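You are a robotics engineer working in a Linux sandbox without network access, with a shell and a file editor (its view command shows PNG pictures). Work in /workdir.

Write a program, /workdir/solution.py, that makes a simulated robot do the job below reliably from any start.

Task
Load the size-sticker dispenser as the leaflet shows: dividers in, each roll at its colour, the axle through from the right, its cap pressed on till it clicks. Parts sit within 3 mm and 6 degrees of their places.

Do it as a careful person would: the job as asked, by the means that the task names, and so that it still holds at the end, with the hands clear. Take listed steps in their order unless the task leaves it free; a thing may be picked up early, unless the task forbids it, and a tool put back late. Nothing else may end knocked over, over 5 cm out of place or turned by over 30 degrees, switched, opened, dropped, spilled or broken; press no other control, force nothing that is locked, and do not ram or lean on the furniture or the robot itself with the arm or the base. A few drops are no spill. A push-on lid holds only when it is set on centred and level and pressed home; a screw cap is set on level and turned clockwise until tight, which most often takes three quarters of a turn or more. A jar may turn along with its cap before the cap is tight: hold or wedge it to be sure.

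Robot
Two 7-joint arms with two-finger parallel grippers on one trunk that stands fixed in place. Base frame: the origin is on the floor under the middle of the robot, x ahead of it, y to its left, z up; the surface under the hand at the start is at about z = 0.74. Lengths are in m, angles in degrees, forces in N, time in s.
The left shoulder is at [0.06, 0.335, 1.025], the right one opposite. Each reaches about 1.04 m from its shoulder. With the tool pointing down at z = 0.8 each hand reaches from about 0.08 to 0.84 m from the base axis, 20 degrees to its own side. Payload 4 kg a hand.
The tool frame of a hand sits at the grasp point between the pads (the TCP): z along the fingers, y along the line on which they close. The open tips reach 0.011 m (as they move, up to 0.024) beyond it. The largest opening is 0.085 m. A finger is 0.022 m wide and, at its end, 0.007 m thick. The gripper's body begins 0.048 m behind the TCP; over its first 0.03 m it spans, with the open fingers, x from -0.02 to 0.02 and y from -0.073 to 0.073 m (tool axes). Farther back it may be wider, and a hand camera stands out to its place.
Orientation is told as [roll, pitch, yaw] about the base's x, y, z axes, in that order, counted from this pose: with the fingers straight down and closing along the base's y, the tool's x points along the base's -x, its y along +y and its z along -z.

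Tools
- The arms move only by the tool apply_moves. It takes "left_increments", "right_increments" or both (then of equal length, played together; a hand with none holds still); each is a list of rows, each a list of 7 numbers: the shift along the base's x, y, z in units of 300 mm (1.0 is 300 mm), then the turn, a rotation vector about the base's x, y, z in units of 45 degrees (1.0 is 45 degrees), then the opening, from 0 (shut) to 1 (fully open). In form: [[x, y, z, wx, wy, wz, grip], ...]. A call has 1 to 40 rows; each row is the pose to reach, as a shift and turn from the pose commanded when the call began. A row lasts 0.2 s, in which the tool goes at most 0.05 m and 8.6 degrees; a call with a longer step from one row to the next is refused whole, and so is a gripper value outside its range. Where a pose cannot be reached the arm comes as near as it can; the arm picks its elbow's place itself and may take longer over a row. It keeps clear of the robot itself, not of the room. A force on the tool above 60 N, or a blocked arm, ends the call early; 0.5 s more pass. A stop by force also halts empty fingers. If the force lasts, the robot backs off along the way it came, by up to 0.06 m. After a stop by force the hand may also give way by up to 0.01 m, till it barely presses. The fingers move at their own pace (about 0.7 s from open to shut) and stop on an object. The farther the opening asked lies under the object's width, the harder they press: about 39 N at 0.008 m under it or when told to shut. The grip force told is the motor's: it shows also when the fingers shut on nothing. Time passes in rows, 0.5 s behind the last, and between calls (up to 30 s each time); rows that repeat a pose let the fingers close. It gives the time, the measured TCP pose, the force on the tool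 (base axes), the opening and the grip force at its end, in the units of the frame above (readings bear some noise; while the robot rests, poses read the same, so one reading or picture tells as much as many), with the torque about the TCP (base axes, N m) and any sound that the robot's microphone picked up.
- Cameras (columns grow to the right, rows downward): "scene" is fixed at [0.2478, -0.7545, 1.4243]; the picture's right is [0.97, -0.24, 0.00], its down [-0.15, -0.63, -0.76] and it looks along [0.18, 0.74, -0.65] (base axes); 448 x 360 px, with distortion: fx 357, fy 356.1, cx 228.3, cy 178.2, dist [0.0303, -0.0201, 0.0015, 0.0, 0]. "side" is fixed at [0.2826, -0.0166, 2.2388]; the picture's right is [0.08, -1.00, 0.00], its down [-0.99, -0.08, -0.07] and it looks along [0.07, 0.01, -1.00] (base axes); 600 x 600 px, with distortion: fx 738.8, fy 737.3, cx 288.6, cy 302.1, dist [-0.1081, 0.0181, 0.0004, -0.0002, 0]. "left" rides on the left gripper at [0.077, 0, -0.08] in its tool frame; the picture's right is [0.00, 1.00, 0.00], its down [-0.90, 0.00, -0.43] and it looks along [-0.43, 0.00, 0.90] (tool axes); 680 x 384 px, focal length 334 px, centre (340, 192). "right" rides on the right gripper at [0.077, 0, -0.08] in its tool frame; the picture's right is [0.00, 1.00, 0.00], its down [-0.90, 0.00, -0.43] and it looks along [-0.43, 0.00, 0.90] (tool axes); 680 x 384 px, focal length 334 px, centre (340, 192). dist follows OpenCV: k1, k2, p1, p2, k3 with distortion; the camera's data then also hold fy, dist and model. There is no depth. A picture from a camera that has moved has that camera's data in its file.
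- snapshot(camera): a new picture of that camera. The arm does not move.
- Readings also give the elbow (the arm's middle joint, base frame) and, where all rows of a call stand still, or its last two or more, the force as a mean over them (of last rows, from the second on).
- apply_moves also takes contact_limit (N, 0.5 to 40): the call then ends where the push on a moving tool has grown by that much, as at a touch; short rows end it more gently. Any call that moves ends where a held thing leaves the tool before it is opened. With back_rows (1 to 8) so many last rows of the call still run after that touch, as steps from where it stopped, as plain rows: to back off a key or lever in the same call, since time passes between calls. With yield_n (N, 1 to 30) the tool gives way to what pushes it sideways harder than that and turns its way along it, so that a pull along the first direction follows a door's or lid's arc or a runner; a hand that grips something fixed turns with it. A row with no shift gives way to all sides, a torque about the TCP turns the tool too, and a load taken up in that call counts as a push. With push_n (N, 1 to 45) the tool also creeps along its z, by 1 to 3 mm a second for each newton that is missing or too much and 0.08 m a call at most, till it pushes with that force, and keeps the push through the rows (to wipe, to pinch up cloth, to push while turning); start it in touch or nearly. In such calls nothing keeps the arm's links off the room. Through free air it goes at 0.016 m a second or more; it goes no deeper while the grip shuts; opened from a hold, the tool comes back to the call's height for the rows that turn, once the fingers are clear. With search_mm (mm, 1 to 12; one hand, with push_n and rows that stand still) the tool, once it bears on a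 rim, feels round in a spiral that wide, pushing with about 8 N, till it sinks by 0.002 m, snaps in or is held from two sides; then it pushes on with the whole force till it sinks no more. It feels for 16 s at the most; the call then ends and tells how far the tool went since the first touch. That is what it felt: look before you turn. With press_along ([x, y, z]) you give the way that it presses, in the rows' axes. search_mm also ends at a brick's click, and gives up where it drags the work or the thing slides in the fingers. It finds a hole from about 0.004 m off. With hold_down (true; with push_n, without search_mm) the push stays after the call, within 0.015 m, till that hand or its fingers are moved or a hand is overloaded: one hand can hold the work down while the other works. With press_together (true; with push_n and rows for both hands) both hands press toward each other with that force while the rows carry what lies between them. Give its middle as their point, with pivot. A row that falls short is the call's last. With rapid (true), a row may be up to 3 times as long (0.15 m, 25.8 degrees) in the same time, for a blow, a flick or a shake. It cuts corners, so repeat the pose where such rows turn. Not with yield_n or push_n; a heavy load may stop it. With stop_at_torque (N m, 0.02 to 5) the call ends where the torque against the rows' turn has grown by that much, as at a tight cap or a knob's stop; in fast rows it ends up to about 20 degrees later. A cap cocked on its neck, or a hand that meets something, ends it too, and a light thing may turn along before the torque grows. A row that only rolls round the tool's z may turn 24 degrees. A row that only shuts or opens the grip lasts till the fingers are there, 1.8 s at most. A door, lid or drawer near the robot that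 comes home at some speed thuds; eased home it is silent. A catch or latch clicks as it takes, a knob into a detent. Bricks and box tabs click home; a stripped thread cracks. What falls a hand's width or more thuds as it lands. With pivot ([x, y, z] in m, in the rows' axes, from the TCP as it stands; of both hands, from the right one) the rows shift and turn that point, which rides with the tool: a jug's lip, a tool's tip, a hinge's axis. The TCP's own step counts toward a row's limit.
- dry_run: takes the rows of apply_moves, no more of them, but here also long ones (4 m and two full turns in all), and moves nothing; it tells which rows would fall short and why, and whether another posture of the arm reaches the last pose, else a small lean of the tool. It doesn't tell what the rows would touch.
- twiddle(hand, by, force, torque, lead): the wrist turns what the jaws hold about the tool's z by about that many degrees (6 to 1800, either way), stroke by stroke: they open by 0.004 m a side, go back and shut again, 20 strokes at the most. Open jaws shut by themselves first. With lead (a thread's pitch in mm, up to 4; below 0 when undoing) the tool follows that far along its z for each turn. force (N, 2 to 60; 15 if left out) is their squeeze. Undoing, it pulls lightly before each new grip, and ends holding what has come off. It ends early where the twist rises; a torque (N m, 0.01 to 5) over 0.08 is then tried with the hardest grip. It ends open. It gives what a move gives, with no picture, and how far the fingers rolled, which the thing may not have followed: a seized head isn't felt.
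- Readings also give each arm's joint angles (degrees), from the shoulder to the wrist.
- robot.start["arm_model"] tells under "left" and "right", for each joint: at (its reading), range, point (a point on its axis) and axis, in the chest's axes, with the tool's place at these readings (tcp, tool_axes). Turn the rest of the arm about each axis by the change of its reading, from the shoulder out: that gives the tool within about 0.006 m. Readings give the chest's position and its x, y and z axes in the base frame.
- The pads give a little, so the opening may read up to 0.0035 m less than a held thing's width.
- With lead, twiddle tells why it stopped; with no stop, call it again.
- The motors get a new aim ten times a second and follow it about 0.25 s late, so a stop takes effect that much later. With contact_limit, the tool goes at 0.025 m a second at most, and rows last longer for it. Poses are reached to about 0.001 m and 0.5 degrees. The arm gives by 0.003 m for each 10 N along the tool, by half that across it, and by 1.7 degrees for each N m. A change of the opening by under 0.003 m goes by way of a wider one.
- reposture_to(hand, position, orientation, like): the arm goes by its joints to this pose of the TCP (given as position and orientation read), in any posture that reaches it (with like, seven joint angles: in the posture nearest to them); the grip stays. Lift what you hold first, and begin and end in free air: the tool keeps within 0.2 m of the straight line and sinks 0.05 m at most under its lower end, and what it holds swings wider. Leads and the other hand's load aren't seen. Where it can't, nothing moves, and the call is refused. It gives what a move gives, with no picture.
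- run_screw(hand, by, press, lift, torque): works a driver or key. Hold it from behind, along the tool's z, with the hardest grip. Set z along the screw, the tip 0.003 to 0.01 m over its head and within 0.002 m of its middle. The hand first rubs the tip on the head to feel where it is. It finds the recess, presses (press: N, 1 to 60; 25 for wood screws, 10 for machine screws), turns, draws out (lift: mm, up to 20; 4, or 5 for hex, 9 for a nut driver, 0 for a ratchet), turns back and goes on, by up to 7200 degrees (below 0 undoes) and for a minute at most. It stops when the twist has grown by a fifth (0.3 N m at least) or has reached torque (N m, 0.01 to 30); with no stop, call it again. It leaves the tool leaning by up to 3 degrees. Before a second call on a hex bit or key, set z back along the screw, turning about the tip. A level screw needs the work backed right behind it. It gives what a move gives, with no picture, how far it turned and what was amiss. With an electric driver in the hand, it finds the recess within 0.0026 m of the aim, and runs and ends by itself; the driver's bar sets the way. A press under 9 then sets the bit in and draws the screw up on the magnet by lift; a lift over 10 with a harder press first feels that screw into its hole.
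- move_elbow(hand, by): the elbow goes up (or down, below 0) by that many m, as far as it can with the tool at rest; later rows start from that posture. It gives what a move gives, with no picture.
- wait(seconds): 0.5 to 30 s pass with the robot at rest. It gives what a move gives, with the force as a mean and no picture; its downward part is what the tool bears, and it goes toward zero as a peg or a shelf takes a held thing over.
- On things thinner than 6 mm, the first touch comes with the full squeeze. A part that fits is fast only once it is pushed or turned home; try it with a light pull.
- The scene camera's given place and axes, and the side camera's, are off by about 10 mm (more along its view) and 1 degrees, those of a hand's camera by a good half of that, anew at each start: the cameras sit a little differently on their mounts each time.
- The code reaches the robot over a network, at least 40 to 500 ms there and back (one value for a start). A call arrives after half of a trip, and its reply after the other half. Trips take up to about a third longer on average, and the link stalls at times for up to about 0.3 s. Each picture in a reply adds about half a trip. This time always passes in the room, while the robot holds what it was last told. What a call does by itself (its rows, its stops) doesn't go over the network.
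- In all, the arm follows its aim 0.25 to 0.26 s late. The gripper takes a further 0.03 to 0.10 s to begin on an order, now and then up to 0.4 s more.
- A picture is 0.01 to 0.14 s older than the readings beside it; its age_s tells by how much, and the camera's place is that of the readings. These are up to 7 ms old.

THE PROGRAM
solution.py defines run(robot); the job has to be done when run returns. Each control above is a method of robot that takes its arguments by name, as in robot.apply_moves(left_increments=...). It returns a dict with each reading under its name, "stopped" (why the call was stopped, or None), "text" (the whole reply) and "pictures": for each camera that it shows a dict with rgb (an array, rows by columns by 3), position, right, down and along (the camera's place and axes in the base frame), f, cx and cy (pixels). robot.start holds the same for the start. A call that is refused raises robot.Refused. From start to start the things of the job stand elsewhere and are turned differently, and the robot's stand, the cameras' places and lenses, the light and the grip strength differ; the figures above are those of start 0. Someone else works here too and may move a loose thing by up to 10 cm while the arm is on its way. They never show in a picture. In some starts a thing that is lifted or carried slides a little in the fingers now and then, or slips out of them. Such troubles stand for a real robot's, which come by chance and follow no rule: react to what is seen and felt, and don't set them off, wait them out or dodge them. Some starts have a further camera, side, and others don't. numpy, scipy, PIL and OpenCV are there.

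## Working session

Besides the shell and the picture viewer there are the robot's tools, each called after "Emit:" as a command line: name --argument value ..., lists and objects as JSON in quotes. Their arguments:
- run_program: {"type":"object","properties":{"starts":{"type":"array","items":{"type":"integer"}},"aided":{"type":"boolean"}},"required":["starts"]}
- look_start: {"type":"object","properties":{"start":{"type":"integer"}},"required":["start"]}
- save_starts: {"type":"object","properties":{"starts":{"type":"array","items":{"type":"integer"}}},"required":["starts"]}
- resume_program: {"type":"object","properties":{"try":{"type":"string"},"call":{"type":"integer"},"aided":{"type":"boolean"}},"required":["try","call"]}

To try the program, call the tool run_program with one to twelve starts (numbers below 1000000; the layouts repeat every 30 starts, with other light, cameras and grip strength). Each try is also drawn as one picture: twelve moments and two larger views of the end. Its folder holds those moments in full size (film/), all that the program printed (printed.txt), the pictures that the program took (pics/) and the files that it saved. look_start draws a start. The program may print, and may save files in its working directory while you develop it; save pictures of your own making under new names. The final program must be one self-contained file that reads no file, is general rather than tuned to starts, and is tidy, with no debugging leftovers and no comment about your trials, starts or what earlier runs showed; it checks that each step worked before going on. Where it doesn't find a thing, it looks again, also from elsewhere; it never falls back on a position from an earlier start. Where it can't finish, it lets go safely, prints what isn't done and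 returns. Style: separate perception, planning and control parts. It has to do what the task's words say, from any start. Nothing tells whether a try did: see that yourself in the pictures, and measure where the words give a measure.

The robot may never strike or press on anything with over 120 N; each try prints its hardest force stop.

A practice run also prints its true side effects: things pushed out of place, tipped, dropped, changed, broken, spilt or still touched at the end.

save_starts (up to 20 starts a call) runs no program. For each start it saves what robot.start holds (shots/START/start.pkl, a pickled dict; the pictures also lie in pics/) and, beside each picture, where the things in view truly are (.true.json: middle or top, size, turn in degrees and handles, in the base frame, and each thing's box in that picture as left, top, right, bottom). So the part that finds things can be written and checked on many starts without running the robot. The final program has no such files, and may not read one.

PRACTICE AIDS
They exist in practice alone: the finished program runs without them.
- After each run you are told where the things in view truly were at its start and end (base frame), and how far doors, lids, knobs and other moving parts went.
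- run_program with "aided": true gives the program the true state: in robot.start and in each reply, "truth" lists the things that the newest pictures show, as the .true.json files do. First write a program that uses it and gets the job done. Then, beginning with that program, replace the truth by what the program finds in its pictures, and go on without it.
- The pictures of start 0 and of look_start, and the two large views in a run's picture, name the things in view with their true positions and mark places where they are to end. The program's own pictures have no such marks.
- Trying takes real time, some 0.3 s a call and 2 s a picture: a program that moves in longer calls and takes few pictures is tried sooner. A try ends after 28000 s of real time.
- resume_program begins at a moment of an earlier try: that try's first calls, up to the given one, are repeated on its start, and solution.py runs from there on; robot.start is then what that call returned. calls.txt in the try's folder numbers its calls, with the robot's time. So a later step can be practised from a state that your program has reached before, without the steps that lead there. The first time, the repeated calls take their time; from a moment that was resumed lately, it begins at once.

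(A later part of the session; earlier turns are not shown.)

```bash
cd /workdir/dev; cat p/30_planning.py
```

```text
# ----------------------------------------------------------------------------------------
# Planning
# ----------------------------------------------------------------------------------------

def posture(side, tool):
    """Joint angles for a tool pose, with the elbow right over the line from shoulder to wrist."""
    reach = tool[:3, 3] - WRIST_LENGTH * tool[:3, 2] - SHOULDERS[side]
    heading = np.arctan2(reach[1], reach[0])
    cosine = (reach @ reach - UPPER_ARM ** 2 - FOREARM ** 2) / (2 * UPPER_ARM * FOREARM)
    bend = np.arccos(np.clip(cosine, -1, 1))
    pitch = (np.arccos(unit(reach)[2])
             - np.arctan2(FOREARM * np.sin(bend), UPPER_ARM + FOREARM * np.cos(bend)))
    forearm = Rotation.from_euler("ZY", [heading, pitch + bend]).as_matrix()
    wrist = forearm.T @ tool[:3, :3] * (-1, -1, 1)
    mirror = 1 if side == "left" else -1
    return np.degrees([-mirror * heading, pitch, 0, bend, mirror * np.arctan2(wrist[1, 2], wrist[0, 2]),
                       np.arccos(np.clip(wrist[2, 2], -1, 1)),
                       mirror * np.arctan2(wrist[2, 1], -wrist[2, 0])])


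def strain(side, tool):
    """Near 0 for an easy posture, and 1 or more where the arm should not go."""
    low = np.array([-110, -40, -90, 18, -100, 10, -160])
    high = np.array([110, 110, 90, 143, 100, 112, 160])
    crowding = 0.2 / norm((place(tool, -WRIST_LENGTH * Z) - SHOULDERS[OTHER_SIDE[side]])[:2])
    return float(max(crowding, *abs(2 * posture(side, tool) - low - high) / (high - low)) ** 2)


def lean_of(tool):
    return angle(tool[:3, 2], -Z)


def between(side, start, end, step, turn_step=8.0, corners=()):
    """Tool poses after start up to end; the tool turns the way round that its last joint can."""
    (yaw, lean), (end_yaw, end_lean) = yaw_and_lean(start), yaw_and_lean(end)
    change = posture(side, end) - posture(side, start)
    expected = (change[0] + change[6]) * (1 if side == "right" else -1)
    turned = end_yaw - yaw + 360 * np.round((expected - end_yaw + yaw) / 360)
    line = np.array([start[:3, 3], *corners, end[:3, 3]])
    lengths = np.cumsum(norm(np.diff(line, axis=0, prepend=line[:1]), axis=1) + 1e-9)
    count = int(max(lengths[-1] / step, (abs(turned) + norm(end_lean - lean)) / turn_step)) + 1
    return [frame([np.interp(share * lengths[-1], lengths, values) for values in line.T],
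                  attitude(yaw + share * turned, lean + share * (end_lean - lean)))
            for share in np.arange(1, count + 1) / count]


def low_way(load, start, end, obstacles, cell=6 * MM):
    """The corners of a way that leads round things rather than over them.

    A part that slips out then has only a short fall, and stays where it can be picked up.
    """
    ends = np.array([start[:3, 3], end[:3, 3]])
    (x, y), (x_end, y_end) = ends[:, :2].min(axis=0) - 0.25, ends[:, :2].max(axis=0) + 0.25
    spots = np.moveaxis(np.mgrid[x:x_end:cell, y:y_end:cell], 0, -1)
    around = np.moveaxis(np.mgrid[-20:21, -20:21], 0, -1) * cell
    underside = relief(carried(load, frame(rotation=-end[:3, :3])), around, cell / 2)
    levels = grey_dilation(relief(obstacles, spots, 15 * MM), structure=underside, mode="constant", cval=10)
    nodes = np.arange(levels.size).reshape(levels.shape)
    links = [(nodes[1:], nodes[:-1]), (nodes[:, 1:], nodes[:, :-1]),
             (nodes[1:, 1:], nodes[:-1, :-1]), (nodes[1:, :-1], nodes[:-1, 1:])]
    these, those = (np.concatenate([link[i].ravel() for link in links]) for i in (0, 1))
    spots, levels = spots.reshape(-1, 2), levels.ravel()
    first, last = (np.argmin(norm(spots - point[:2], axis=1)) for point in ends)
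    costs = 1 + ((levels - levels[first]).clip(0) / (10 * MM)) ** 2
    weights = (costs[these] + costs[those]) * norm(spots[these] - spots[those], axis=1)
    onward = csgraph.dijkstra(coo_matrix((weights, (these, those)), shape=(len(spots),) * 2),
                              directed=False, indices=last, return_predecessors=True)[1]
    way = [first]
    while way[-1] != last:
        way.append(onward[way[-1]])
    corners = cv2.approxPolyDP(spots[way].astype(np.float32), cell / 2, closed=False)[1:-1, 0]
    return np.c_[corners, np.full(len(corners), ends[0, 2])]


def route(side, load, start, end, obstacles, corners=(), margin=10 * MM):
    """Tool poses up from start, across no higher than the load needs, and down to end; or None."""
    poses = [start] + between(side, start, end, 15 * MM, turn_step=5, corners=corners)
    levels = min(start[2, 3], end[2, 3]) + np.arange(0, 0.3, 0.006)

    def at_level(pose, level):
        return shifted(pose, (level - pose[2, 3]) * Z)

    heights = [next((level for level in levels
                     if gap(carried(load, at_level(pose, level)), obstacles, margin) >= margin), None)
               for pose in poses]
    if None in heights:
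        return None
    heights[0], heights[-1] = max(heights[0], start[2, 3]), max(heights[-1], end[2, 3])
    heights = np.minimum(np.maximum.accumulate(heights), np.maximum.accumulate(heights[::-1])[::-1])
    heights = np.maximum(np.r_[heights[0], heights[:-1]], np.r_[heights[1:], heights[-1]]).clip(heights)
    path = [at_level(pose, level) for pose, level in zip(poses, heights)]
    if max(strain(side, pose) for pose in path) > max(1.2, strain(side, start) + 0.1):
        return None
    bends = norm(np.diff([pose[:3, 3] for pose in path], 2, axis=0), axis=1) > 1e-6
    return list(itertools.compress(path, [True, *bends, True])) + [end]


def aimed_at(target, offset, yaw, swing):
    return swung(frame(target + offset, attitude(yaw)), swing * Y, target)


def viewpoint(side, target, wanted, obstacles):
    """The wanted tool pose, drawn back and swung about the target as room and reach demand."""
    outward = unit(np.cross(Z, target - SHOULDERS[side]))
    changes = itertools.product((0, 0.03, 0.06, 0.09), range(-45, 46, 5))
    for rise, lean in sorted(changes, key=lambda change: 300 * change[0] + abs(change[1])):
        tool = swung(shifted(wanted, -rise * wanted[:3, 2]), lean * outward, target)
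        if strain(side, tool) < 0.95 and gap(carried(hand_parts(FULL_OPENING), tool), obstacles) > 15 * MM:
            return tool
    return None


@dataclass(frozen=True, eq=False)
class Grasp:
    tool: np.ndarray                    # in the part's frame
    width: float
    openings: tuple                     # to approach with, the widest that fits first
    cost: float


def grasps(spot, closing, width, openings, depths, leans, cost=0.0):
    """Grasps whose finger tips reach so far beyond the spot (all in mm), from either side."""
    found = []
    for (rank, depth), lean, flip in itertools.product(enumerate(depths), leans, (0, 180)):
        axes = turn(lean * closing) @ turn(shortest_turn(Y, closing)) @ attitude(flip)
        tcp = np.array(spot) * MM + axes[:, 2] * (depth * MM - finger_reach(width * MM))
        found.append(Grasp(frame(tcp, axes), width * MM, tuple(np.array(openings) * MM), cost + 0.4 * rank))
    return found


ALL_ROUND, HALF_ROUND = range(-180, 180, 15), range(-90, 91, 15)
GRASPS = {
    DIVIDER: (grasps((0, 0, 4), Y, 4, (22, 12), (-12, -22), ALL_ROUND)
              + grasps((0, 0, 0), X, 76, (85,), (11, 1), ALL_ROUND, cost=1)
              + grasps((0, 0, -16), X, 76, (85,), (11, 1), ALL_ROUND, cost=1.3)
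              + grasps((0, 0, 9), Z, 78, (85,), (11, 1), ALL_ROUND, cost=1.5)),
    ROLL: (grasps((0, 0, 0), X, 56, (77, 65), (18, 9), HALF_ROUND)
           + grasps((0, 0, 0), Y, 25, (45, 33), (4, -10), (0,), cost=1)),
    CAP: (grasps((0, 3, 0), X, 22, (46, 30), (7, 3), HALF_ROUND)
          + grasps((0, 0, 0), Y, 20, (40, 28), (7, 2), (0,), cost=1)),
    AXLE: (grasps((0, -13, 0), X, 22, (50, 30), (13, 6), (0,))
           + grasps((0, 70, 0), X, 8, (30, 16), (6,), (0,), cost=1))}

# How a part can rest on the board, in groups from the most useful to the least.
AS_SEATED, TIPPED = [np.eye(3)], [turn(90 * X), turn(-90 * X)]
RESTS = {DIVIDER: [AS_SEATED, [turn(90 * Y), turn(-90 * Y)] + TIPPED, [turn(180 * Y)]],
         ROLL: [AS_SEATED, TIPPED], CAP: [AS_SEATED, TIPPED], AXLE: [AS_SEATED]}

# From a part's seat to where it is brought before it goes in, in the dispenser's frame.
WAY_IN = {DIVIDER: 35 * MM * Z, ROLL: 95 * MM * X + 33 * MM * Z,
          AXLE: -(AXLE_LENGTH + 18 * MM) * Y, CAP: 35 * MM * Y}
FITTING_SIDES = {DIVIDER: ("right", "left"), ROLL: ("right", "left"), AXLE: ("right",), CAP: ("left",)}
MOST_LEAN = 62
APPROACH = 60 * MM


def same_poses(part):
    """Poses that differ from the part's only by its symmetry."""
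    if part.shape is DIVIDER:
        return [part.pose, part.pose @ frame(rotation=turn(180 * Z))]
    level = frame(part.pose[:3, 3], upright(part.pose[:3, 1]))
    return [level @ frame(rotation=turn(roll * Y)) for roll in ALL_ROUND]


def is_engaged(part, seat):
    """Whether the axle's tip is already in the dispenser, or the cap on that tip."""
    if part.shape not in (AXLE, CAP) or angle(part.pose[:3, 1], seat[:3, 1]) > 20:
        return False
    origin, way = place(inverse(seat), part.pose[:3, 3]), seat[:3, :3].T @ part.pose[:3, 1]
    on_line = norm(origin - way * origin[1] / way[1]) < 5 * MM
    return on_line and (origin[1] > -AXLE_LENGTH if part.shape is AXLE else abs(origin[1]) < 13 * MM)


def backed(tool, length):
    return shifted(tool, -length * tool[:3, 2])


def aloft(tool):
    return shifted(tool, max(0, TABLE_HEIGHT + 0.22 - tool[2, 3]) * Z)


def release_opening(width):
    return min(width + 10 * MM, FULL_OPENING)


def has_room(tool, opening, obstacles, margin=0.5 * MM):
    """Whether the hand can come to this pose along its fingers, or leave it that way."""
    return all(gap(carried(hand_parts(opening), backed(tool, length)), obstacles, margin) >= margin
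               for length in np.array([0, 0.1, 0.25, 0.5, 1]) * APPROACH)


@dataclass(frozen=True, eq=False)
class Pick:
    side: str
    tool: np.ndarray
    width: float
    opening: float
    held: Thing                         # in the tool's frame
    cost: float


class Planner:
    """Works out how to take one part from where it lies to its seat, or a step nearer to it."""

    def __init__(self, bench, name, failed=()):
        self.bench, self.part, self.failed = bench, bench.parts.get(name), failed
        self.obstacles = bench.ground() + bench.things(but=name)

    def picks(self, sides):
        """The grasps that have room and are within reach, the best first; sides gives their costs."""
        part, options = self.part, []
        level = self.bench.level_at(part.centre)
        for pose, grasp in itertools.product(same_poses(part), GRASPS[part.shape]):
            tool = pose @ grasp.tool
            if lean_of(tool) < MOST_LEAN:
                tips = Thing(fingers(round(grasp.width, 3)), tool).bottom
                tool = shifted(tool, max(0, level + 0.7 * MM - tips) * Z)
                cost = grasp.cost + lean_of(tool) / 30
                cost += sum(distance(tool, other) < 10 * MM and turn_between(tool, other) < 20
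                            for other in self.failed)
                later = frame(self.bench.labels.pose[:3, 3], tool[:3, :3])
                for side, extra in sides.items():
                    effort = max(strain(side, tool), strain(side, backed(tool, APPROACH)))
                    if effort < 1:
                        total = cost + extra + (effort + min(strain(side, later), 1)) / 2
                        options.append((total, side, tool, pose, grasp))
        for cost, side, tool, pose, grasp in sorted(options, key=lambda option: option[0]):
            if gap(carried(hand_parts(grasp.width), tool), self.obstacles, MM) > 0.3 * MM:
                for opening in grasp.openings:
                    if has_room(tool, opening, self.obstacles + [part]):
                        yield Pick(side, tool, grasp.width, opening, part.at(inverse(tool) @ pose), cost)
                        break

    def has_route(self, pick, end, margin):
        load = hand_parts(pick.width) + [pick.held]
        return (strain(pick.side, end) < 1 and gap(carried(load, end), self.obstacles, margin) >= margin
                and route(pick.side, load, pick.tool, end, self.obstacles) is not None)

    def to_seat(self, pick, seat):
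        """The part's pose in the seat and how far above it the fingers must let go, or None."""
        shape = pick.held.shape
        if pick.side not in FITTING_SIDES[shape]:
            return None
        way_in = seat[:3, :3] @ WAY_IN[shape]
        upright_only = shape in (AXLE, CAP)
        goals = [seat] + ([] if upright_only else [seat @ frame(rotation=turn(180 * Z))])
        for goal in sorted(goals, key=lambda goal: turn_between(goal, pick.tool @ pick.held.pose)):
            tool = goal @ inverse(pick.held.pose)
            if lean_of(tool) > (5 if upright_only else 35) or strain(pick.side, tool) > 1:
                continue
            for drop in np.array((0, 3, 6, 9) if shape is ROLL else (0,)) * MM:
                if all(has_room(shifted(tool, drop * Z), opening, self.obstacles)
                       for opening in (pick.width, release_opening(pick.width))):
                    if is_engaged(self.part, seat) or self.has_route(pick, shifted(tool, way_in), 2 * MM):
                        return goal, drop
                    break
        return None

    def to_board(self, pick, rests):
        """A pose in which to set the part down on the bare board, or None."""
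        held, bench = pick.held, self.bench
        spots = bench.GRID[::4, ::4][bench.bare[::4, ::4] > 25 * MM]
        yaws = np.arange(-180, 180, 30)
        for rest in rests:
            if angle(rest @ held.pose[2, :3], -Z) > MOST_LEAN:
                continue
            resting = held.at(frame(rotation=rest))
            lying = shifted(resting.pose, -resting.centre * (1, 1, 0) - resting.bottom * Z)
            options = []
            for yaw in yaws:
                turned = frame(bench.floor * Z, turn(yaw * Z)) @ lying
                footprint = place(turned, held.shape.points[::3])[:, :2]
                room = bench.room(spots[:, None] + footprint).min(axis=1)
                costs = (norm(spots - pick.tool[:2, 3], axis=1) + norm(spots - bench.labels.pose[:2, 3], axis=1)
                         - 8 * room.clip(0, 40 * MM) + turn_between(turned, pick.tool @ held.pose) / 1500)
                options += [(cost, shifted(turned, [*spot, 0]))
                            for cost, spot in zip(costs[room > 12 * MM], spots[room > 12 * MM])]
            for _, goal in sorted(options, key=lambda option: option[0]):
                tool = goal @ inverse(held.pose)
                handy = min(strain(side, frame(tool[:3, 3], attitude(180))) for side in FITTING_SIDES[held.shape])
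                if (max(handy, strain(pick.side, tool), strain(pick.side, backed(tool, APPROACH))) < 0.9
                        and gap([held.at(goal)], bench.things(), 15 * MM) >= 15 * MM
                        and has_room(tool, release_opening(pick.width), self.obstacles, margin=0.1 * MM)
                        and self.has_route(pick, tool, -MM)):
                    return goal
        return None

    def plan(self, seats, sides):
        """A pick, the part's next pose and the drop into its seat, which is None on the board."""
        picks = []
        for pick in self.picks(sides):
            picks.append(pick)
            for seat in seats:
                if fitting := self.to_seat(pick, seat):
                    return pick, *fitting
        for rests, pick in itertools.product(RESTS[self.part.shape], picks):
            if (goal := self.to_board(pick, rests)) is not None:
                return pick, goal, None
        return None
```

```bash
cd /workdir/dev; cat p/40_control.py
```

```text
# ----------------------------------------------------------------------------------------
# Control
# ----------------------------------------------------------------------------------------

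TRAVEL, CARRY, NEAR, FINE, CREEP = np.array([45, 22, 5, 1.5, 0.8]) * MM        # length of a row


class Setback(Exception):
    """A step did not go as planned; the job looks again and may try once more."""


class Robot:
    """The robot's controls, its two hands and its newest readings."""

    def __init__(self, controls):
        self.controls = controls
        self.readings = controls.start
        self.hands = {side: Hand(self, side) for side in SHOULDERS}

    def call(self, control, **arguments):
        try:
            return getattr(self.controls, control)(**arguments)
        except self.controls.Refused as reason:
            raise Setback(f"the robot refused {control}: {reason}") from None

    def play(self, rows, **options):
        """Plays rows of tool poses, given for each hand that is to move. Tells why it stopped."""
        for hand, poses in rows.items():
            options[hand.side + "_increments"] = hand.increments(poses)
        self.readings = self.call("apply_moves", **options)
        for hand, poses in rows.items():
            hand.aim = poses[-1]
        return self.readings["stopped"]

    def heard_click(self):
        return bool(re.search("snap|click", str(self.readings.get("heard"))))


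class Hand:
    """One arm with its gripper and camera.

    Rows count from the pose last commanded, which the robot does not tell, so the hand
    keeps its own estimate of it (aim) and refines that with each reading in free air.
    """

    def __init__(self, robot, side):
        self.robot, self.side = robot, side
        self.aim = self.pose
        self.opening = FULL_OPENING
        self.camera = None
        self.pick = None            # how it holds a part, if it does
        self.doubt = 1.0            # variance of the aim's position, mm^2
        self.scatter = 0.5          # variance of the tool about its aim, mm^2

    def reading(self, name):
        return np.array(self.robot.readings[f"{self.side}_{name}"])

    @property
    def pose(self):
        turned = Rotation.from_euler("xyz", self.reading("orientation"), degrees=True)
        return frame(self.reading("position"), turned.as_matrix() @ TOOL_DOWN)

    @property
    def load(self):
        """The gripper and what it holds, in the tool's frame."""
        return hand_parts(self.pick.width) + [self.pick.held] if self.pick else hand_parts(self.opening)

    def tool_for(self, pose):
        """The tool's pose that puts the held part at this one."""
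        return pose @ inverse(self.pick.held.pose)

    def picture(self):
        picture = self.robot.call("snapshot", camera=self.side)["pictures"][self.side]
        self.camera = self.camera or Camera(picture, self.pose)
        return View(picture, self.camera, self.pose, float(self.reading("grip_width")))

    def increments(self, poses):
        shifts = [(pose[:3, 3] - self.aim[:3, 3]) / 0.3 for pose in poses]
        turns = [turn_vector(pose[:3, :3] @ self.aim[:3, :3].T) / 45 for pose in poses]
        return np.c_[shifts, turns, [self.opening / FULL_OPENING] * len(poses)].tolist()

    def move(self, *stops, touch=None):
        """Goes through stops, each a pose and the row length on the way to it.

        With touch (N) it ends at a contact and then returns True.
        """
        rows = [self.aim]
        for pose, step in stops:
            rows += between(self.side, rows[-1], pose, step)
        options = {"contact_limit": touch} if touch else {}
        while len(rows) > 1:
            path = list(itertools.takewhile(lambda row: turn_between(row, rows[0]) < 165, rows[:41]))
            rows = rows[len(path) - 1:]
            stopped = self.robot.play({self: path[1:]}, **options)
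            fell_short = "out of reach" in self.robot.readings["text"]
            self.update_aim(path, stopped, fell_short, free=not touch)
            self.check_hold(stopped)
            if stopped and touch:
                return True
            if stopped or fell_short:
                raise Setback(f"the {self.side} arm did not get there: {stopped or 'out of reach'}")
        return False

    def is_at(self, pose):
        return distance(self.pose, pose) < 10 * MM and turn_between(self.pose, pose) < 3

    def update_aim(self, path, stopped, fell_short, free):
        measured = self.pose
        if stopped and "row's line" in stopped:
            row = min(int(re.search(r"row (\d+)", stopped).group(1)), len(path) - 1)
            start = path[row - 1][:3, 3]
            way = unit(path[row][:3, 3] - start)
            self.aim = frame(start + way * (way @ (measured[:3, 3] - start)), path[row][:3, :3])
            self.doubt += 0.1
        elif stopped or fell_short or not self.is_at(path[-1]):
            self.aim, self.doubt = measured, 1.0
        else:
            steps = [distance(a, b) / MM for a, b in zip(path, path[1:])]
            for step in steps:
                if step > 0.1:
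                    self.scatter = 0.55 * self.scatter + 0.45 * min(1.2, 0.04 + 0.04 * step)
            if free and sum(steps) > 2:
                self.doubt += 0.0005 * sum(steps)
                gain = self.doubt / (self.doubt + self.scatter + 0.03)
                position = (1 - gain) * self.aim[:3, 3] + gain * measured[:3, 3]
                self.aim, self.doubt = frame(position, measured[:3, :3]), self.doubt * (1 - gain)

    def is_twisted(self):
        """Whether the arm has strayed from the posture that the plans count on."""
        return abs(self.reading("joint angles") - posture(self.side, self.aim)).max() > 75

    def reposture(self, pose):
        """Rises, and goes by the joints to a height over the pose at which nothing is in the way."""
        with contextlib.suppress(Setback):
            self.move((aloft(self.aim), CARRY))
        pose = aloft(pose)
        angles = Rotation.from_matrix(pose[:3, :3] @ TOOL_DOWN).as_euler("xyz", degrees=True)
        self.robot.readings = self.robot.call(
            "reposture_to", hand=self.side, position=pose[:3, 3].tolist(), orientation=angles.tolist(),
            like=posture(self.side, pose).tolist())
        self.aim, self.doubt = self.pose, 1.0

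    def set_opening(self, opening):
        self.opening, self.pick = opening, None
        self.robot.play({self: [self.aim]})

    def holds(self, width):
        return max(width / 2, width - 4 * MM) < self.reading("grip_width") < width + 1.5 * MM

    def check_hold(self, stopped=None):
        if self.pick and ("left the tool" in (stopped or "") or not self.holds(self.pick.width)):
            self.let_go()
            raise Setback("the part left the fingers")

    def take(self, pick):
        """From where the approach begins, goes in and grips."""
        self.set_opening(pick.opening)
        touched = self.move((backed(pick.tool, 6 * MM), NEAR), (pick.tool, FINE), touch=4)
        miss = place(inverse(pick.tool), self.pose[:3, 3])
        if norm(miss) < (2.5 if touched else 5) * MM:
            self.set_opening(0.0)
            if self.holds(pick.width):
                self.pick = replace(pick, held=pick.held.at(shifted(pick.held.pose, -miss * (1, 0, 1))))
                return
            self.set_opening(pick.opening)
        self.back_off()
        raise Setback("the fingers did not get hold of the part")

    def let_go(self):
        self.set_opening(release_opening(self.pick.width))
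        self.back_off()

    def back_off(self):
        self.move((backed(self.aim, 10 * MM), NEAR), (backed(self.aim, APPROACH), CARRY))


def set_down(hand, goal):
    """From just above the goal, lowers the held part till it touches and lets go."""
    hand.move((shifted(hand.tool_for(goal), -5 * MM * Z), FINE), touch=2)
    hand.let_go()


# From where the way in begins, the stops (mm from the seat) and row lengths that lead over the seat.
FEELING = {DIVIDER: [((0, 0, 18), CREEP)], ROLL: [((66, 0, 33), NEAR), ((52, 0, 33), CREEP), ((0, 0, 33), NEAR)]}
NUDGES = {DIVIDER: [0 * Y, 0 * Y, 0.7 * Y, -0.7 * Y, 0.8 * X, -0.8 * X, 1.4 * Y, -1.4 * Y, 1.7 * X, -1.7 * X],
          ROLL: [0 * Y, Y, -Y, 8 * Z, 2 * Y + 8 * Z, -2 * Y + 8 * Z]}


def put_in(hand, seat, axes, drop):
    """Feels the way into the seat with a divider or a roll and lets go there."""
    shape, home = hand.pick.held.shape, hand.tool_for(seat)
    for nudge in NUDGES[shape]:
        start = shifted(home, axes @ (WAY_IN[shape] + nudge * MM))
        stops = [(shifted(home, axes @ (stop + nudge) * MM), step) for stop, step in FEELING[shape]]
        end = shifted(home, axes @ nudge * (1, 1, 0) * MM + (drop or -2 * MM) * Z)
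        hand.move((start, FINE))
        hand.move(*stops, (end, NEAR), touch=3)
        short = hand.pose[:3, 3] - end[:3, 3]
        if norm(short[:2]) < 5 * MM and (shape is ROLL or short[2] < 17 * MM):
            return hand.let_go()
        hand.move((shifted(hand.aim, (start - hand.aim)[2, 3] * Z), NEAR), (start, NEAR))
    raise Setback("the part does not go into its seat")


PECKS = [radius * MM * np.array([np.sin(way), 0, -np.cos(way)])
         for radius, count in ((0.8, 6), (1.6, 12), (2.6, 16)) for way in np.arange(count) * 2 * np.pi / count]


class Push:
    """Moves the held axle or cap along the axle's line; depths count from its seat, inwards."""

    def __init__(self, hand, seat):
        self.hand, self.line = hand, seat
        self.inward = 1 if hand.pick.held.shape is AXLE else -1

    @property
    def depth(self):
        return self.inward * place(inverse(self.line), (self.hand.pose @ self.hand.pick.held.pose)[:3, 3])[1]

    def move(self, *stops, touch=4):
        return self.hand.move(*((self.hand.tool_for(self.line @ frame(self.inward * depth * Y)), step)
                                for depth, step in stops), touch=touch)

    def find_hole(self, pivot=None, lever=None):
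        """Tries all round the spot where the tip was stopped, by shifting or about a pivot."""
        line, stop = self.line, self.depth
        for peck in PECKS:
            self.move((stop - 2.5 * MM, FINE), touch=None)
            offset = line[:3, :3] @ peck
            self.line = (shifted(line, offset) if pivot is None else
                         swung(line, np.degrees(np.cross(line[:3, 1], offset) / lever), pivot))
            self.move((stop - 2.5 * MM, CREEP), touch=None)
            self.move((stop + 6 * MM, CREEP))
            if self.depth > stop + 4 * MM:
                return
        self.line = line
        raise Setback("the hole was not found")

    def run(self, stops, near_enough):
        """Goes through stops till something holds it up at a depth that is near enough."""
        for _ in range(4):
            if not self.move(*(stop for stop in stops if stop[0] > self.depth)) or self.depth > near_enough:
                return
            tip = self.depth + AXLE_LENGTH
            if self.inward > 0 and tip > 12 * MM:
                self.find_hole(self.line[:3, 3], tip)
            else:
                self.find_hole()
        raise Setback("the part does not go all the way in")

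    def withdraw(self):
        self.move((-norm(WAY_IN[self.hand.pick.held.shape]), NEAR), touch=None)


def thread_axle(hand, seat):
    """Pushes the axle through, slowly at the two end plates, and lets go."""
    push = Push(hand, seat)
    try:
        push.run([(-AXLE_LENGTH + 8 * MM, CREEP), (-24 * MM, NEAR), (8 * MM, CREEP)], near_enough=-4 * MM)
    except Setback:
        if hand.pick:
            push.withdraw()
        raise
    push.move((push.depth - MM, CREEP), touch=None)
    hand.let_go()


def press_cap(robot, seat):
    """Pushes the cap onto the axle, whose knob the right hand holds, till it clicks."""
    left, right = robot.hands["left"], robot.hands["right"]
    push = Push(left, seat)
    try:
        push.run([(-20 * MM, FINE), (0, CREEP)], near_enough=-7 * MM)
    except Setback:
        if left.pick:
            push.withdraw()
        raise
    clicked = robot.heard_click()
    starts = {left: (left.aim, -seat[:3, 1]), right: (right.aim, seat[:3, 1])}

    def squeeze(*lengths):
        stopped = robot.play({hand: [shifted(start, length * MM * way) for length in lengths]
                              for hand, (start, way) in starts.items()})
        return stopped or max(norm(hand.reading("ft_force")) for hand in starts) > 30

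    length = 0
    while not clicked and length < 24:
        length += 2
        overloaded = squeeze(length - 1, length, length)
        clicked = robot.heard_click()
        if overloaded:
            break
    squeeze(length / 2, 1, 1)
    for hand in starts:
        hand.let_go()
    if not clicked:
        raise Setback("the cap did not click")
```

```bash
cd /workdir/dev; cat p/50_job.py; cat spy.py; cat sm.py
```

```text
# ----------------------------------------------------------------------------------------
# The job
# ----------------------------------------------------------------------------------------

PARKED = {"left": frame((0.33, 0.55, 1.05), attitude(180)), "right": frame((0.33, -0.55, 1.05), attitude(180))}
TALLEST = 0.09                          # nothing on the board stands higher
MOST_MOVES, MOST_SETBACKS = 50, 20

# Ways to look at a spot: the tool's offset from it, its yaw, and its swing about the base's y.
FROM_AFAR = ((-0.04, 0, 0.3), 180, 0)
FROM_CLOSE = [((0, 0.07, 0.13), 180, 0), ((0, 0, 0.14), 180, -32), ((0, -0.07, 0.13), 180, 0)]
FOR_CALIBRATION = [((0, 0.11, 0.13), 180, 0), ((0, -0.11, 0.13), 180, 0), ((-0.03, 0, 0.13), 180, -25),
                   ((0.04, 0, 0.22), 180, 0), ((0, 0, 0.14), 270, 0), ((0, 0, 0.14), 90, 0)]
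BESIDE_THE_AXLE = [((-0.1, 0, 0.11), 250, 0), ((0.1, 0, 0.11), 270, 0)]


class Job:
    def __init__(self, controls):
        self.robot = Robot(controls)
        self.hands = self.robot.hands
        self.bench = None
        self.last_side = "right"
        self.just_seen = None           # the part that was looked at last, if nothing moved since
        self.failed_grasps = []
        self.put_off = collections.Counter()
        self.surveys = 0
        self.clicked = False

    # Getting about

    def obstacles(self, hand):
        """What the hand must keep clear of; an empty one stays above all that is on the board."""
        other = self.hands[OTHER_SIDE[hand.side]]
        things = carried(other.load, other.aim)
        if self.bench:
            things += self.bench.ground() + self.bench.things()
        if not hand.pick:
            things.append(Thing(SLAB, frame((TABLE_HEIGHT + BOARD_THICKNESS + TALLEST) * Z)))
        return things

    def make_way_for(self, hand):
        other = self.hands[OTHER_SIDE[hand.side]]
        if not other.pick and distance(other.aim, PARKED[other.side]) > 0.02:
            self.travel(other, PARKED[other.side])
        self.last_side = hand.side

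    def go(self, hand, pose):
        self.make_way_for(hand)
        (self.carry if hand.pick else self.travel)(hand, pose)

    def travel(self, hand, pose):
        if hand.is_twisted():
            hand.reposture(PARKED[hand.side])
        path = route(hand.side, hand.load, hand.aim, pose, self.obstacles(hand))
        if path is None:
            hand.reposture(pose)
        hand.move(*((stop, TRAVEL) for stop in path or [pose]))

    def carry(self, hand, pose):
        """Moves the held part, low and slowly enough to stop at a touch."""
        trip = hand.load, hand.aim, pose, self.obstacles(hand)
        path = route(hand.side, *trip, low_way(*trip)) or route(hand.side, *trip)
        if path is None:
            raise Setback(f"the {hand.side} hand has no way there")
        if hand.move(*((stop, CARRY) for stop in path), touch=6):
            raise Setback("the part met something on its way")

    # Looking

    def look(self, target, ways, side=None):
        """Views of the target, by the given hand or the one that has it easier."""
        def effort(side):
            return np.mean([strain(side, pose) for pose in poses]) + 0.2 * (side != self.last_side)

        poses, views = [aimed_at(target, *way) for way in ways], []
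        hand = self.hands[side or min(self.hands, key=effort)]
        self.make_way_for(hand)
        for pose in poses:
            tool = viewpoint(hand.side, target, pose, self.obstacles(hand))
            if tool is not None:
                with contextlib.suppress(Setback):
                    self.travel(hand, tool)
                    if hand.opening < FULL_OPENING:
                        hand.set_opening(FULL_OPENING)
                    views.append(hand.picture())
        return views

    def find_dispenser(self):
        """Finds the dispenser by its labels and calibrates both hands' cameras on them."""
        height = TABLE_HEIGHT + BOARD_THICKNESS + AXLE_HEIGHT + LABEL_CENTRES[0, 2]
        for y, x in itertools.product((-0.15, 0.1, -0.4, 0.35), (0.43, 0.55, 0.33)):
            views = self.look(np.array([x, y, height]), [FROM_AFAR])
            if views and (found := find_labels(views[0], height)):
                pose, colours = found[0], [found[1][bay][0] for bay in range(len(BAYS))]
                for side in ("right", "left"):
                    views += self.look(place(pose, LABEL_CENTRES.mean(axis=0)), FOR_CALIBRATION, side)
                labels = calibrate(pose, views, colours, [hand.camera for hand in self.hands.values()])
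                if support(labels, views, [Thing(WALLS, labels.pose)]) > SURE:
                    self.bench = Bench(labels, colours)
                    return
        raise Setback("the dispenser was not found")

    def survey(self):
        """Looks along the whole board, each time from other places, and finds all parts anew."""
        bench = self.bench
        self.surveys, self.just_seen = self.surveys + 1, None
        views = self.sweep(x=(0.04, 0, 0.07, -0.02)[self.surveys % 4], swing=0, ys=np.linspace(0.36, -0.36, 7))
        bench.map_board(views)
        bench.track_dispenser(views, slack=2 * MM)
        for name in sorted(self.loose_parts(), key=lambda name: name not in bench.parts):
            bench.locate(name, views)
        if lost := [name for name in self.loose_parts() if name not in bench.parts]:
            views += self.sweep(x=0.15, swing=-20, ys=np.linspace(-0.36, 0.36, 7))
            for name in lost:
                bench.locate(name, views)
        if not bench.holders:
            bench.note_holders()

    def sweep(self, x, swing, ys):
        """A row of views along the board, every other one leaning farther."""
        middle = self.bench.board.centre if self.bench.board else self.bench.labels.centre
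        views = [view for i, y in enumerate(ys, self.surveys) for view in
                 self.look(middle + (x, y, 0), [((0.06, 0, 0.28), 180, swing - 20 * (i % 2))])]
        if not views:
            raise Setback("the hands cannot get to see the board")
        return views

    def loose_parts(self):
        """Once the axle is through, it keeps the dividers and rolls in place."""
        return ["axle", "cap"] if self.bench.is_seated("axle") else list(self.bench.kit)

    def inspect(self, name):
        """Looks closely at a part; one that is lost may be hidden in the dispenser."""
        bench = self.bench
        for _ in range(2):
            known = bench.parts.get(name) or bench.kit[name].at(bench.seats(bench.kit[name])[0])
            views = self.look(known.centre, FROM_CLOSE)
            remote = norm(known.centre - bench.labels.centre) > 0.11
            bench.track_dispenser(views, slack=(3 if remote else 0.7) * MM)
            bench.locate(name, views)
            if name not in bench.parts:
                raise Setback(f"the {name} was not found")
            if norm(bench.parts[name].centre - known.centre) < 0.04:
                break
        if name == "cap" and not self.is_capped():
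            self.clicked = False
            self.find_bore(views)
        self.just_seen = name

    def find_bore(self, views):
        """Turns the cap's frame round if its bore is at the other end."""
        cap = self.bench.parts["cap"]
        for end in (1, -1, 0):
            sign = bore_sign(cap, views)
            if abs(sign) > 0.6:
                self.bench.parts["cap"] = cap.at(cap.pose @ frame(rotation=turn(180 * (sign < 0) * Z)))
                return
            out = end * unit(cap.pose[:3, 1] * (1, 1, 0))
            yaw = np.degrees(np.arctan2(-out[1], -out[0]))
            views = views + self.look(cap.centre, [(0.12 * out + 0.115 * Z, yaw, 0)])
        raise Setback("the cap's bore does not show")

    def check_held(self, hand, views):
        """Measures how the part really sits in the fingers."""
        hand.check_hold()
        held = find_held(hand.pick.held.at(hand.pose @ hand.pick.held.pose), views, self.bench.things())
        if held:
            hand.pick = replace(hand.pick, held=held.at(inverse(hand.pose) @ held.pose))

    # Working

    def to_do(self):
        """The parts that are not yet in place, by the leaflet's steps and in each the nearest first."""
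        bench = self.bench

        def urgency(name):
            remoteness = distance(bench.parts[name].pose, bench.labels.pose) if name in bench.parts else np.inf
            return self.put_off[name], remoteness

        rolls = [f"{colour} roll" for colour in bench.colours]
        steps = [name for name in bench.kit if bench.kit[name].shape is DIVIDER], rolls[:3], rolls[3:], ["axle"]
        names = [name for step in steps for name in sorted(step, key=urgency)
                 if name in self.loose_parts() and not bench.is_seated(name)]
        return names + ([] if self.clicked and self.is_capped() else ["cap"])

    def is_capped(self):
        cap = self.bench.parts.get("cap")
        return cap is not None and is_engaged(cap, self.bench.along_axle(CAP_SEAT))

    def planner(self, name):
        return Planner(self.bench, name, self.failed_grasps)

    def advance(self, name):
        """Takes the part to its seat or, where no grasp allows that, to a better place."""
        bench, self.just_seen = self.bench, None
        sides = {side: 0.3 * (side != self.last_side) for side in self.hands}
        plan = self.planner(name).plan(bench.free_seats(name), sides)
        if plan is None:
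            self.put_off[name] += 1
            raise Setback(f"the fingers have no way to the {name}")
        pick, goal, drop = plan
        hand = self.grasp(pick)
        part = bench.parts.pop(name)
        if drop is None:
            self.lift(hand)
            self.put_aside(hand, goal)
        else:
            self.fit(hand, goal, drop, is_engaged(part, goal))
        bench.parts[name] = part.at(goal)
        self.inspect(name)

    def grasp(self, pick):
        hand = self.hands[pick.side]
        self.failed_grasps.append(pick.tool)
        self.go(hand, backed(pick.tool, APPROACH))
        hand.take(pick)
        self.failed_grasps.pop()
        return hand

    def lift(self, hand):
        if hand.move((shifted(hand.aim, 14 * MM * Z), NEAR), touch=10):
            self.failed_grasps.append(hand.pick.tool)
            hand.let_go()
            raise Setback("the part is stuck")

    def put_aside(self, hand, goal):
        self.go(hand, shifted(hand.tool_for(goal), 16 * MM * Z))
        set_down(hand, goal)

    def fit(self, hand, seat, drop, engaged):
        """Brings the held part to where its way in begins, unless it is past that, and puts it in."""
        shape, axes = hand.pick.held.shape, self.bench.labels.pose[:3, :3]
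        start = shifted(seat, axes @ WAY_IN[shape])
        if not engaged:
            self.lift(hand)
            self.go(hand, hand.tool_for(start))
        if shape is AXLE:
            if not engaged:
                self.check_held(hand, self.look(place(start, AXLE_LENGTH * Y), BESIDE_THE_AXLE, "left"))
                self.make_way_for(hand)
            thread_axle(hand, seat)
        elif shape is CAP:
            self.hold_knob()
            if not engaged:
                self.check_held(hand, [hand.picture()])
            press_cap(self.robot, seat)
            self.clicked = True
        else:
            put_in(hand, seat, axes, drop)

    def hold_knob(self):
        axle = self.bench.parts["axle"]
        planner = self.planner("axle")
        planner.obstacles += carried(self.hands["left"].load, self.hands["left"].aim)
        for pick in planner.picks({"right": 0}):
            if place(inverse(axle.pose), pick.tool[:3, 3])[1] < 0:
                return self.grasp(pick)
        raise Setback("the fingers have no way to the axle's knob")

    def empty_hands(self):
        """Sets down whatever the hands hold."""
        for hand in self.hands.values():
            if hand.pick and self.bench.is_seated("axle") and hand.pick.held.shape is AXLE:
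                hand.let_go()
        for hand in self.hands.values():
            if hand.pick:
                pick = replace(hand.pick, tool=hand.aim)
                goal = self.planner(None).to_board(pick, sum(RESTS[pick.held.shape], []))
                if goal is not None:
                    with contextlib.suppress(Setback):
                        self.put_aside(hand, goal)
            if hand.pick:
                with contextlib.suppress(Setback):
                    hand.move((frame([*hand.aim[:2, 3], self.bench.floor], hand.aim[:3, :3]), NEAR), touch=2)
            if hand.pick:
                hand.let_go()

    def work(self):
        """Works till all is in place, looking at everything again after each setback."""
        setbacks, moves, unsure = 0, 0, True
        while setbacks < MOST_SETBACKS and moves < MOST_MOVES:
            try:
                if self.bench is None:
                    self.find_dispenser()
                if unsure:
                    self.empty_hands()
                    self.survey()
                    unsure = False
                if not self.to_do():
                    return
                name = self.to_do()[0]
                if name != self.just_seen:
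                    self.inspect(name)
                else:
                    moves += 1
                    self.advance(name)
            except Setback as reason:
                print(f"Setback: {reason}.")
                setbacks, unsure = setbacks + 1, True

    def finish(self):
        """Lets go, takes the hands out of the way and tells how far the job got."""
        for action in (self.empty_hands, *(functools.partial(self.travel, hand, PARKED[side])
                                           for side, hand in self.hands.items())):
            try:
                action()
            except Setback as reason:
                print(f"Setback: {reason}.")
        left_over = self.to_do() if self.bench else ["all parts"]
        print(f"Not in place: {', '.join(left_over)}." if left_over else "The dispenser is loaded.")


def run(robot):
    job = Job(robot)
    job.work()
    job.finish()


# ---------------- development harness ----------------
import pickle, time, traceback
np.set_printoptions(precision=2, suppress=True, linewidth=220)
class Spy:
    def __init__(s, r): s.r=r; s.start=r.start; s.Refused=r.Refused; s.log=[]; s.truth={}; s.T=r.start.get('truth') or []; s.t=0; s.n=0
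    def __getattr__(s, n):
        f=getattr(s.r,n)
        def g(**kw):
            o=f(**kw); s.n+=1
            if o.get('truth'): s.T=o['truth']
            s.t=o.get('time_s',s.t)
            s.log.append((n,kw,{k:v for k,v in o.items() if k!='pictures'}))
            ex=[l for l in o['text'].split('\n') if not l.startswith(('left','right','chest','time','stopped in row'))]
            if n!='snapshot' and (ex or o.get('heard') or (o.get('stopped') and 'as was asked' not in o['stopped'])): print('      [%d] !'%s.n,o.get('heard'),(o.get('stopped') or '')[:150],[e[:150] for e in ex])
            return o
        return g
G={'views':[],'events':[]}
def wrap(cls,name,after=None,before=None):
    f=getattr(cls,name) if cls else globals()[name]
    def g(*a,**k):
        if before: before(*a,**k)
        t=time.process_time(); r=f(*a,**k)
        if after: after(r,time.process_time()-t,*a,**k)
        return r
    setattr(cls,name,g) if cls else globals().__setitem__(name,g)
def rel(p): return ((np.array(p)-G['B'])/MM).round(1)
def truth_of(b,views=None):
    n={DIVIDER:'divider',CAP:'end cap',AXLE:'axle'}.get(b.shape) or b.colour+' st'
    cen=place(b.pose,(b.shape.corners.max(0)+b.shape.corners.min(0))/2)
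    tr=[t for T in ([v.truth for v in views] if views else [G['spy'].T]) for t in T or [] if n in t['name']]
    own='at %s tilt %.1f yaw %.1f'%(rel(cen),angle(b.pose[:3,2] if b.shape is DIVIDER else b.pose[:3,1],Z),np.degrees(np.arctan2(-b.pose[0,1],b.pose[1,1])))
    if not tr: return own
    t=min(tr[::-1],key=lambda t:round(norm(t['centre']-cen),3)); return own+' | err %s true tilt %.1f yaw %.1f'%(((cen-t['centre'])*1000).round(1),t['tilt'],t['yaw'])
LOG=open('log.txt','w'); _print=print
def print(*a,**k): _print(*a,file=LOG,flush=True)
def say(*a): print('[%d %.0fs]'%(G['spy'].n,G['spy'].t),*a)
_view=View.__init__
def view_init(self,picture,camera,tool,opening):
    _view(self,picture,camera,tool,opening); self.truth=G['spy'].T; self.id=len(G['views'])
    G['views'].append(dict(pic={k:(cv2.imencode('.png',v)[1] if k=='rgb' else v) for k,v in picture.items()},tool=tool,width=opening,side=G['spy'].log[-1][1]['camera'],truth=self.truth,call=G['spy'].n))
View.__init__=view_init
def state(b): return dict(labels=b.labels.pose,colours=b.colours,parts={n:p.pose for n,p in b.parts.items()},holders={n:p.pose for n,p in b.holders.items()})
def bench_made(r,t,b,labels,colours):
    G['B']=labels.pose[:3,3]-[0.05,0,0.038]; say('dispenser',G['B']*1000,turn_vector(labels.pose[:3,:3]),[h.camera.error*([1000]*3+[1]*3) for h in G['job'].hands.values()])
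    G['cams']={k:h.camera.error for k,h in G['job'].hands.items()}
wrap(Bench,'__init__',bench_made)
wrap(Bench,'locate',lambda r,t,b,n,v: say('  locate',n,'v%d-%d'%(v[0].id,v[-1].id) if v else 'no views','%.2f'%r,truth_of(b.parts[n],v) if n in b.parts else 'LOST','SEATED' if b.is_seated(n) else '','%.1fs'%t),
     lambda b,n,v: G['events'].append(('locate',n,[x.id for x in v],state(b))))
wrap(Bench,'track_dispenser',lambda r,t,b,v,*a,**k: (norm(rel(b.labels.pose[:3,3])[:2]-G.get('K',[50,0]))>0.6) and (G.__setitem__('K',rel(b.labels.pose[:3,3])[:2]),say('  track True','v%d'%v[0].id,rel(b.labels.pose[:3,3]),turn_vector(b.labels.pose[:3,:3])[2].round(2))),
     lambda b,v,*a,**k: G['events'].append(('track',None,[x.id for x in v],state(b))))
def planned(r,t,pl,seats,sides):
    if r is None: return say('PLAN none %.1fs'%t)
    p,goal,drop=r; put=goal@inverse(p.held.pose)
    say('PLAN %s w%.0f o%.0f yaw %.0f lean %.0f cost %.2f -> %s yaw %.0f lean %.0f drop %s %.1fs'%(p.side,p.width/MM,p.opening/MM,yaw_and_lean(p.tool)[0],lean_of(p.tool),p.cost,rel(goal[:3,3]),yaw_and_lean(put)[0],lean_of(put),drop,t))
wrap(Planner,'plan',planned,lambda pl,seats,sides: G['events'].append(('plan',G.get('name'),None,state(pl.bench))))
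wrap(Job,'advance',None,lambda j,n: G.__setitem__('name',n))
wrap(None,'find_held',lambda r,t,p,v,o: say('  held v%d'%v[0].id,'none' if r is None else '%s turn %s sup %.2f %s'%((r.centre-p.centre)/MM,turn_vector(r.pose[:3,:3]@p.pose[:3,:3].T),support(r,v,o),truth_of(r,v))),
     lambda p,v,o: G['events'].append(('held',(G.get('name'),p.pose),[x.id for x in v],state(G['job'].bench))))
wrap(None,'bore_sign',lambda r,t,c,v: say('  bore %.2f'%r))
wrap(Hand,'reposture',None,lambda h,p: say('  reposture',h.side,'twisted' if h.is_twisted() else 'NO ROUTE !',h.reading('joint angles'),posture(h.side,h.aim),p[:3,3]))
wrap(Hand,'move',lambda r,t,h,*s,touch=None: r and say('    touch',h.side,'short',((h.pose[:3,3]-s[-1][0][:3,3])/MM).round(1),h.reading('ft_force')))
wrap(Hand,'take',lambda r,t,h,p: say('    grip %.1f'%(h.reading('grip_width')/MM),'miss',(h.pose[:3,3]-p.tool[:3,3])/MM,'F',h.reading('ft_force')))
def run(robot):
    G['spy']=Spy(robot); G['job']=job=Job(G['spy'])
    try:
        setup(job); job.work(); job.finish(); say('end')
    except Exception: traceback.print_exc(); print(traceback.format_exc())
    finally:
        _print(*[l[:110] for l in open('log.txt').read().split('\n') if l.startswith(('Setback','Not in','The disp','Trace','TEST'))][-6:],sep='\n')
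        pickle.dump(dict(views=G['views'],events=G['events'],log=G['spy'].log,cams=G.get('cams'),B=G.get('B')),open('data.pkl','wb'))
MOST_SETBACKS=6
def setup(job): pass
import sys,re,glob
# compact view of harness logs: only what is out of the ordinary
for d in sorted(glob.glob('/workdir/runs/%s'%sys.argv[1])):
    L=open(d+'/log.txt').read().split('\n'); print('=====',d.split('/')[-1],L[-2][:60]); last=''; name=''
    for l in L:
        l=re.sub(r'\s+',' ',l); show=False
        m=re.search(r'locate (.*?) v(\d+)-(\d+) ([\d.]+) (.*)',l)
        if m:
            name=m.group(1); n=int(m.group(3))-int(m.group(2))+1; e=re.search(r'err \[(.*?)\] true tilt ([\d.]+)',l)
            err=max(abs(float(x)) for x in e.group(1).split()) if e else 0
            tilt=float(e.group(2)) if e else 0
            odd=abs(tilt-(0 if 'divider' in name else 90))>4
            show='LOST' in l or err>(1.6 if n<6 else 6) or odd and n<6 or float(m.group(4))<0.5
            l=re.sub(r' yaw [-\d.]+ ?(SEATED)? [\d.]+s$',r' \1',l)
        elif 'PLAN' in l:
            last='%s: %s'%(name,l); show='none' in l or 'drop None' in l or not re.search(r'lean [012] cost',l)
            if show: l=last; last=''
        elif re.search('Setback|Not in|Trace|File|Error|TEST|held|!',l):
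            show=True
            if last and 'held' not in l and 'snap' not in l: print('  (',last[:110]); last=''
        elif 'touch' in l:
            v=[float(x) for x in re.search(r'short \[(.*?)\]',l).group(1).split()]; show=max(map(abs,v))>11.5
        elif 'track' in l: show='True' in l
        if show: print(' ',l[:150])
```

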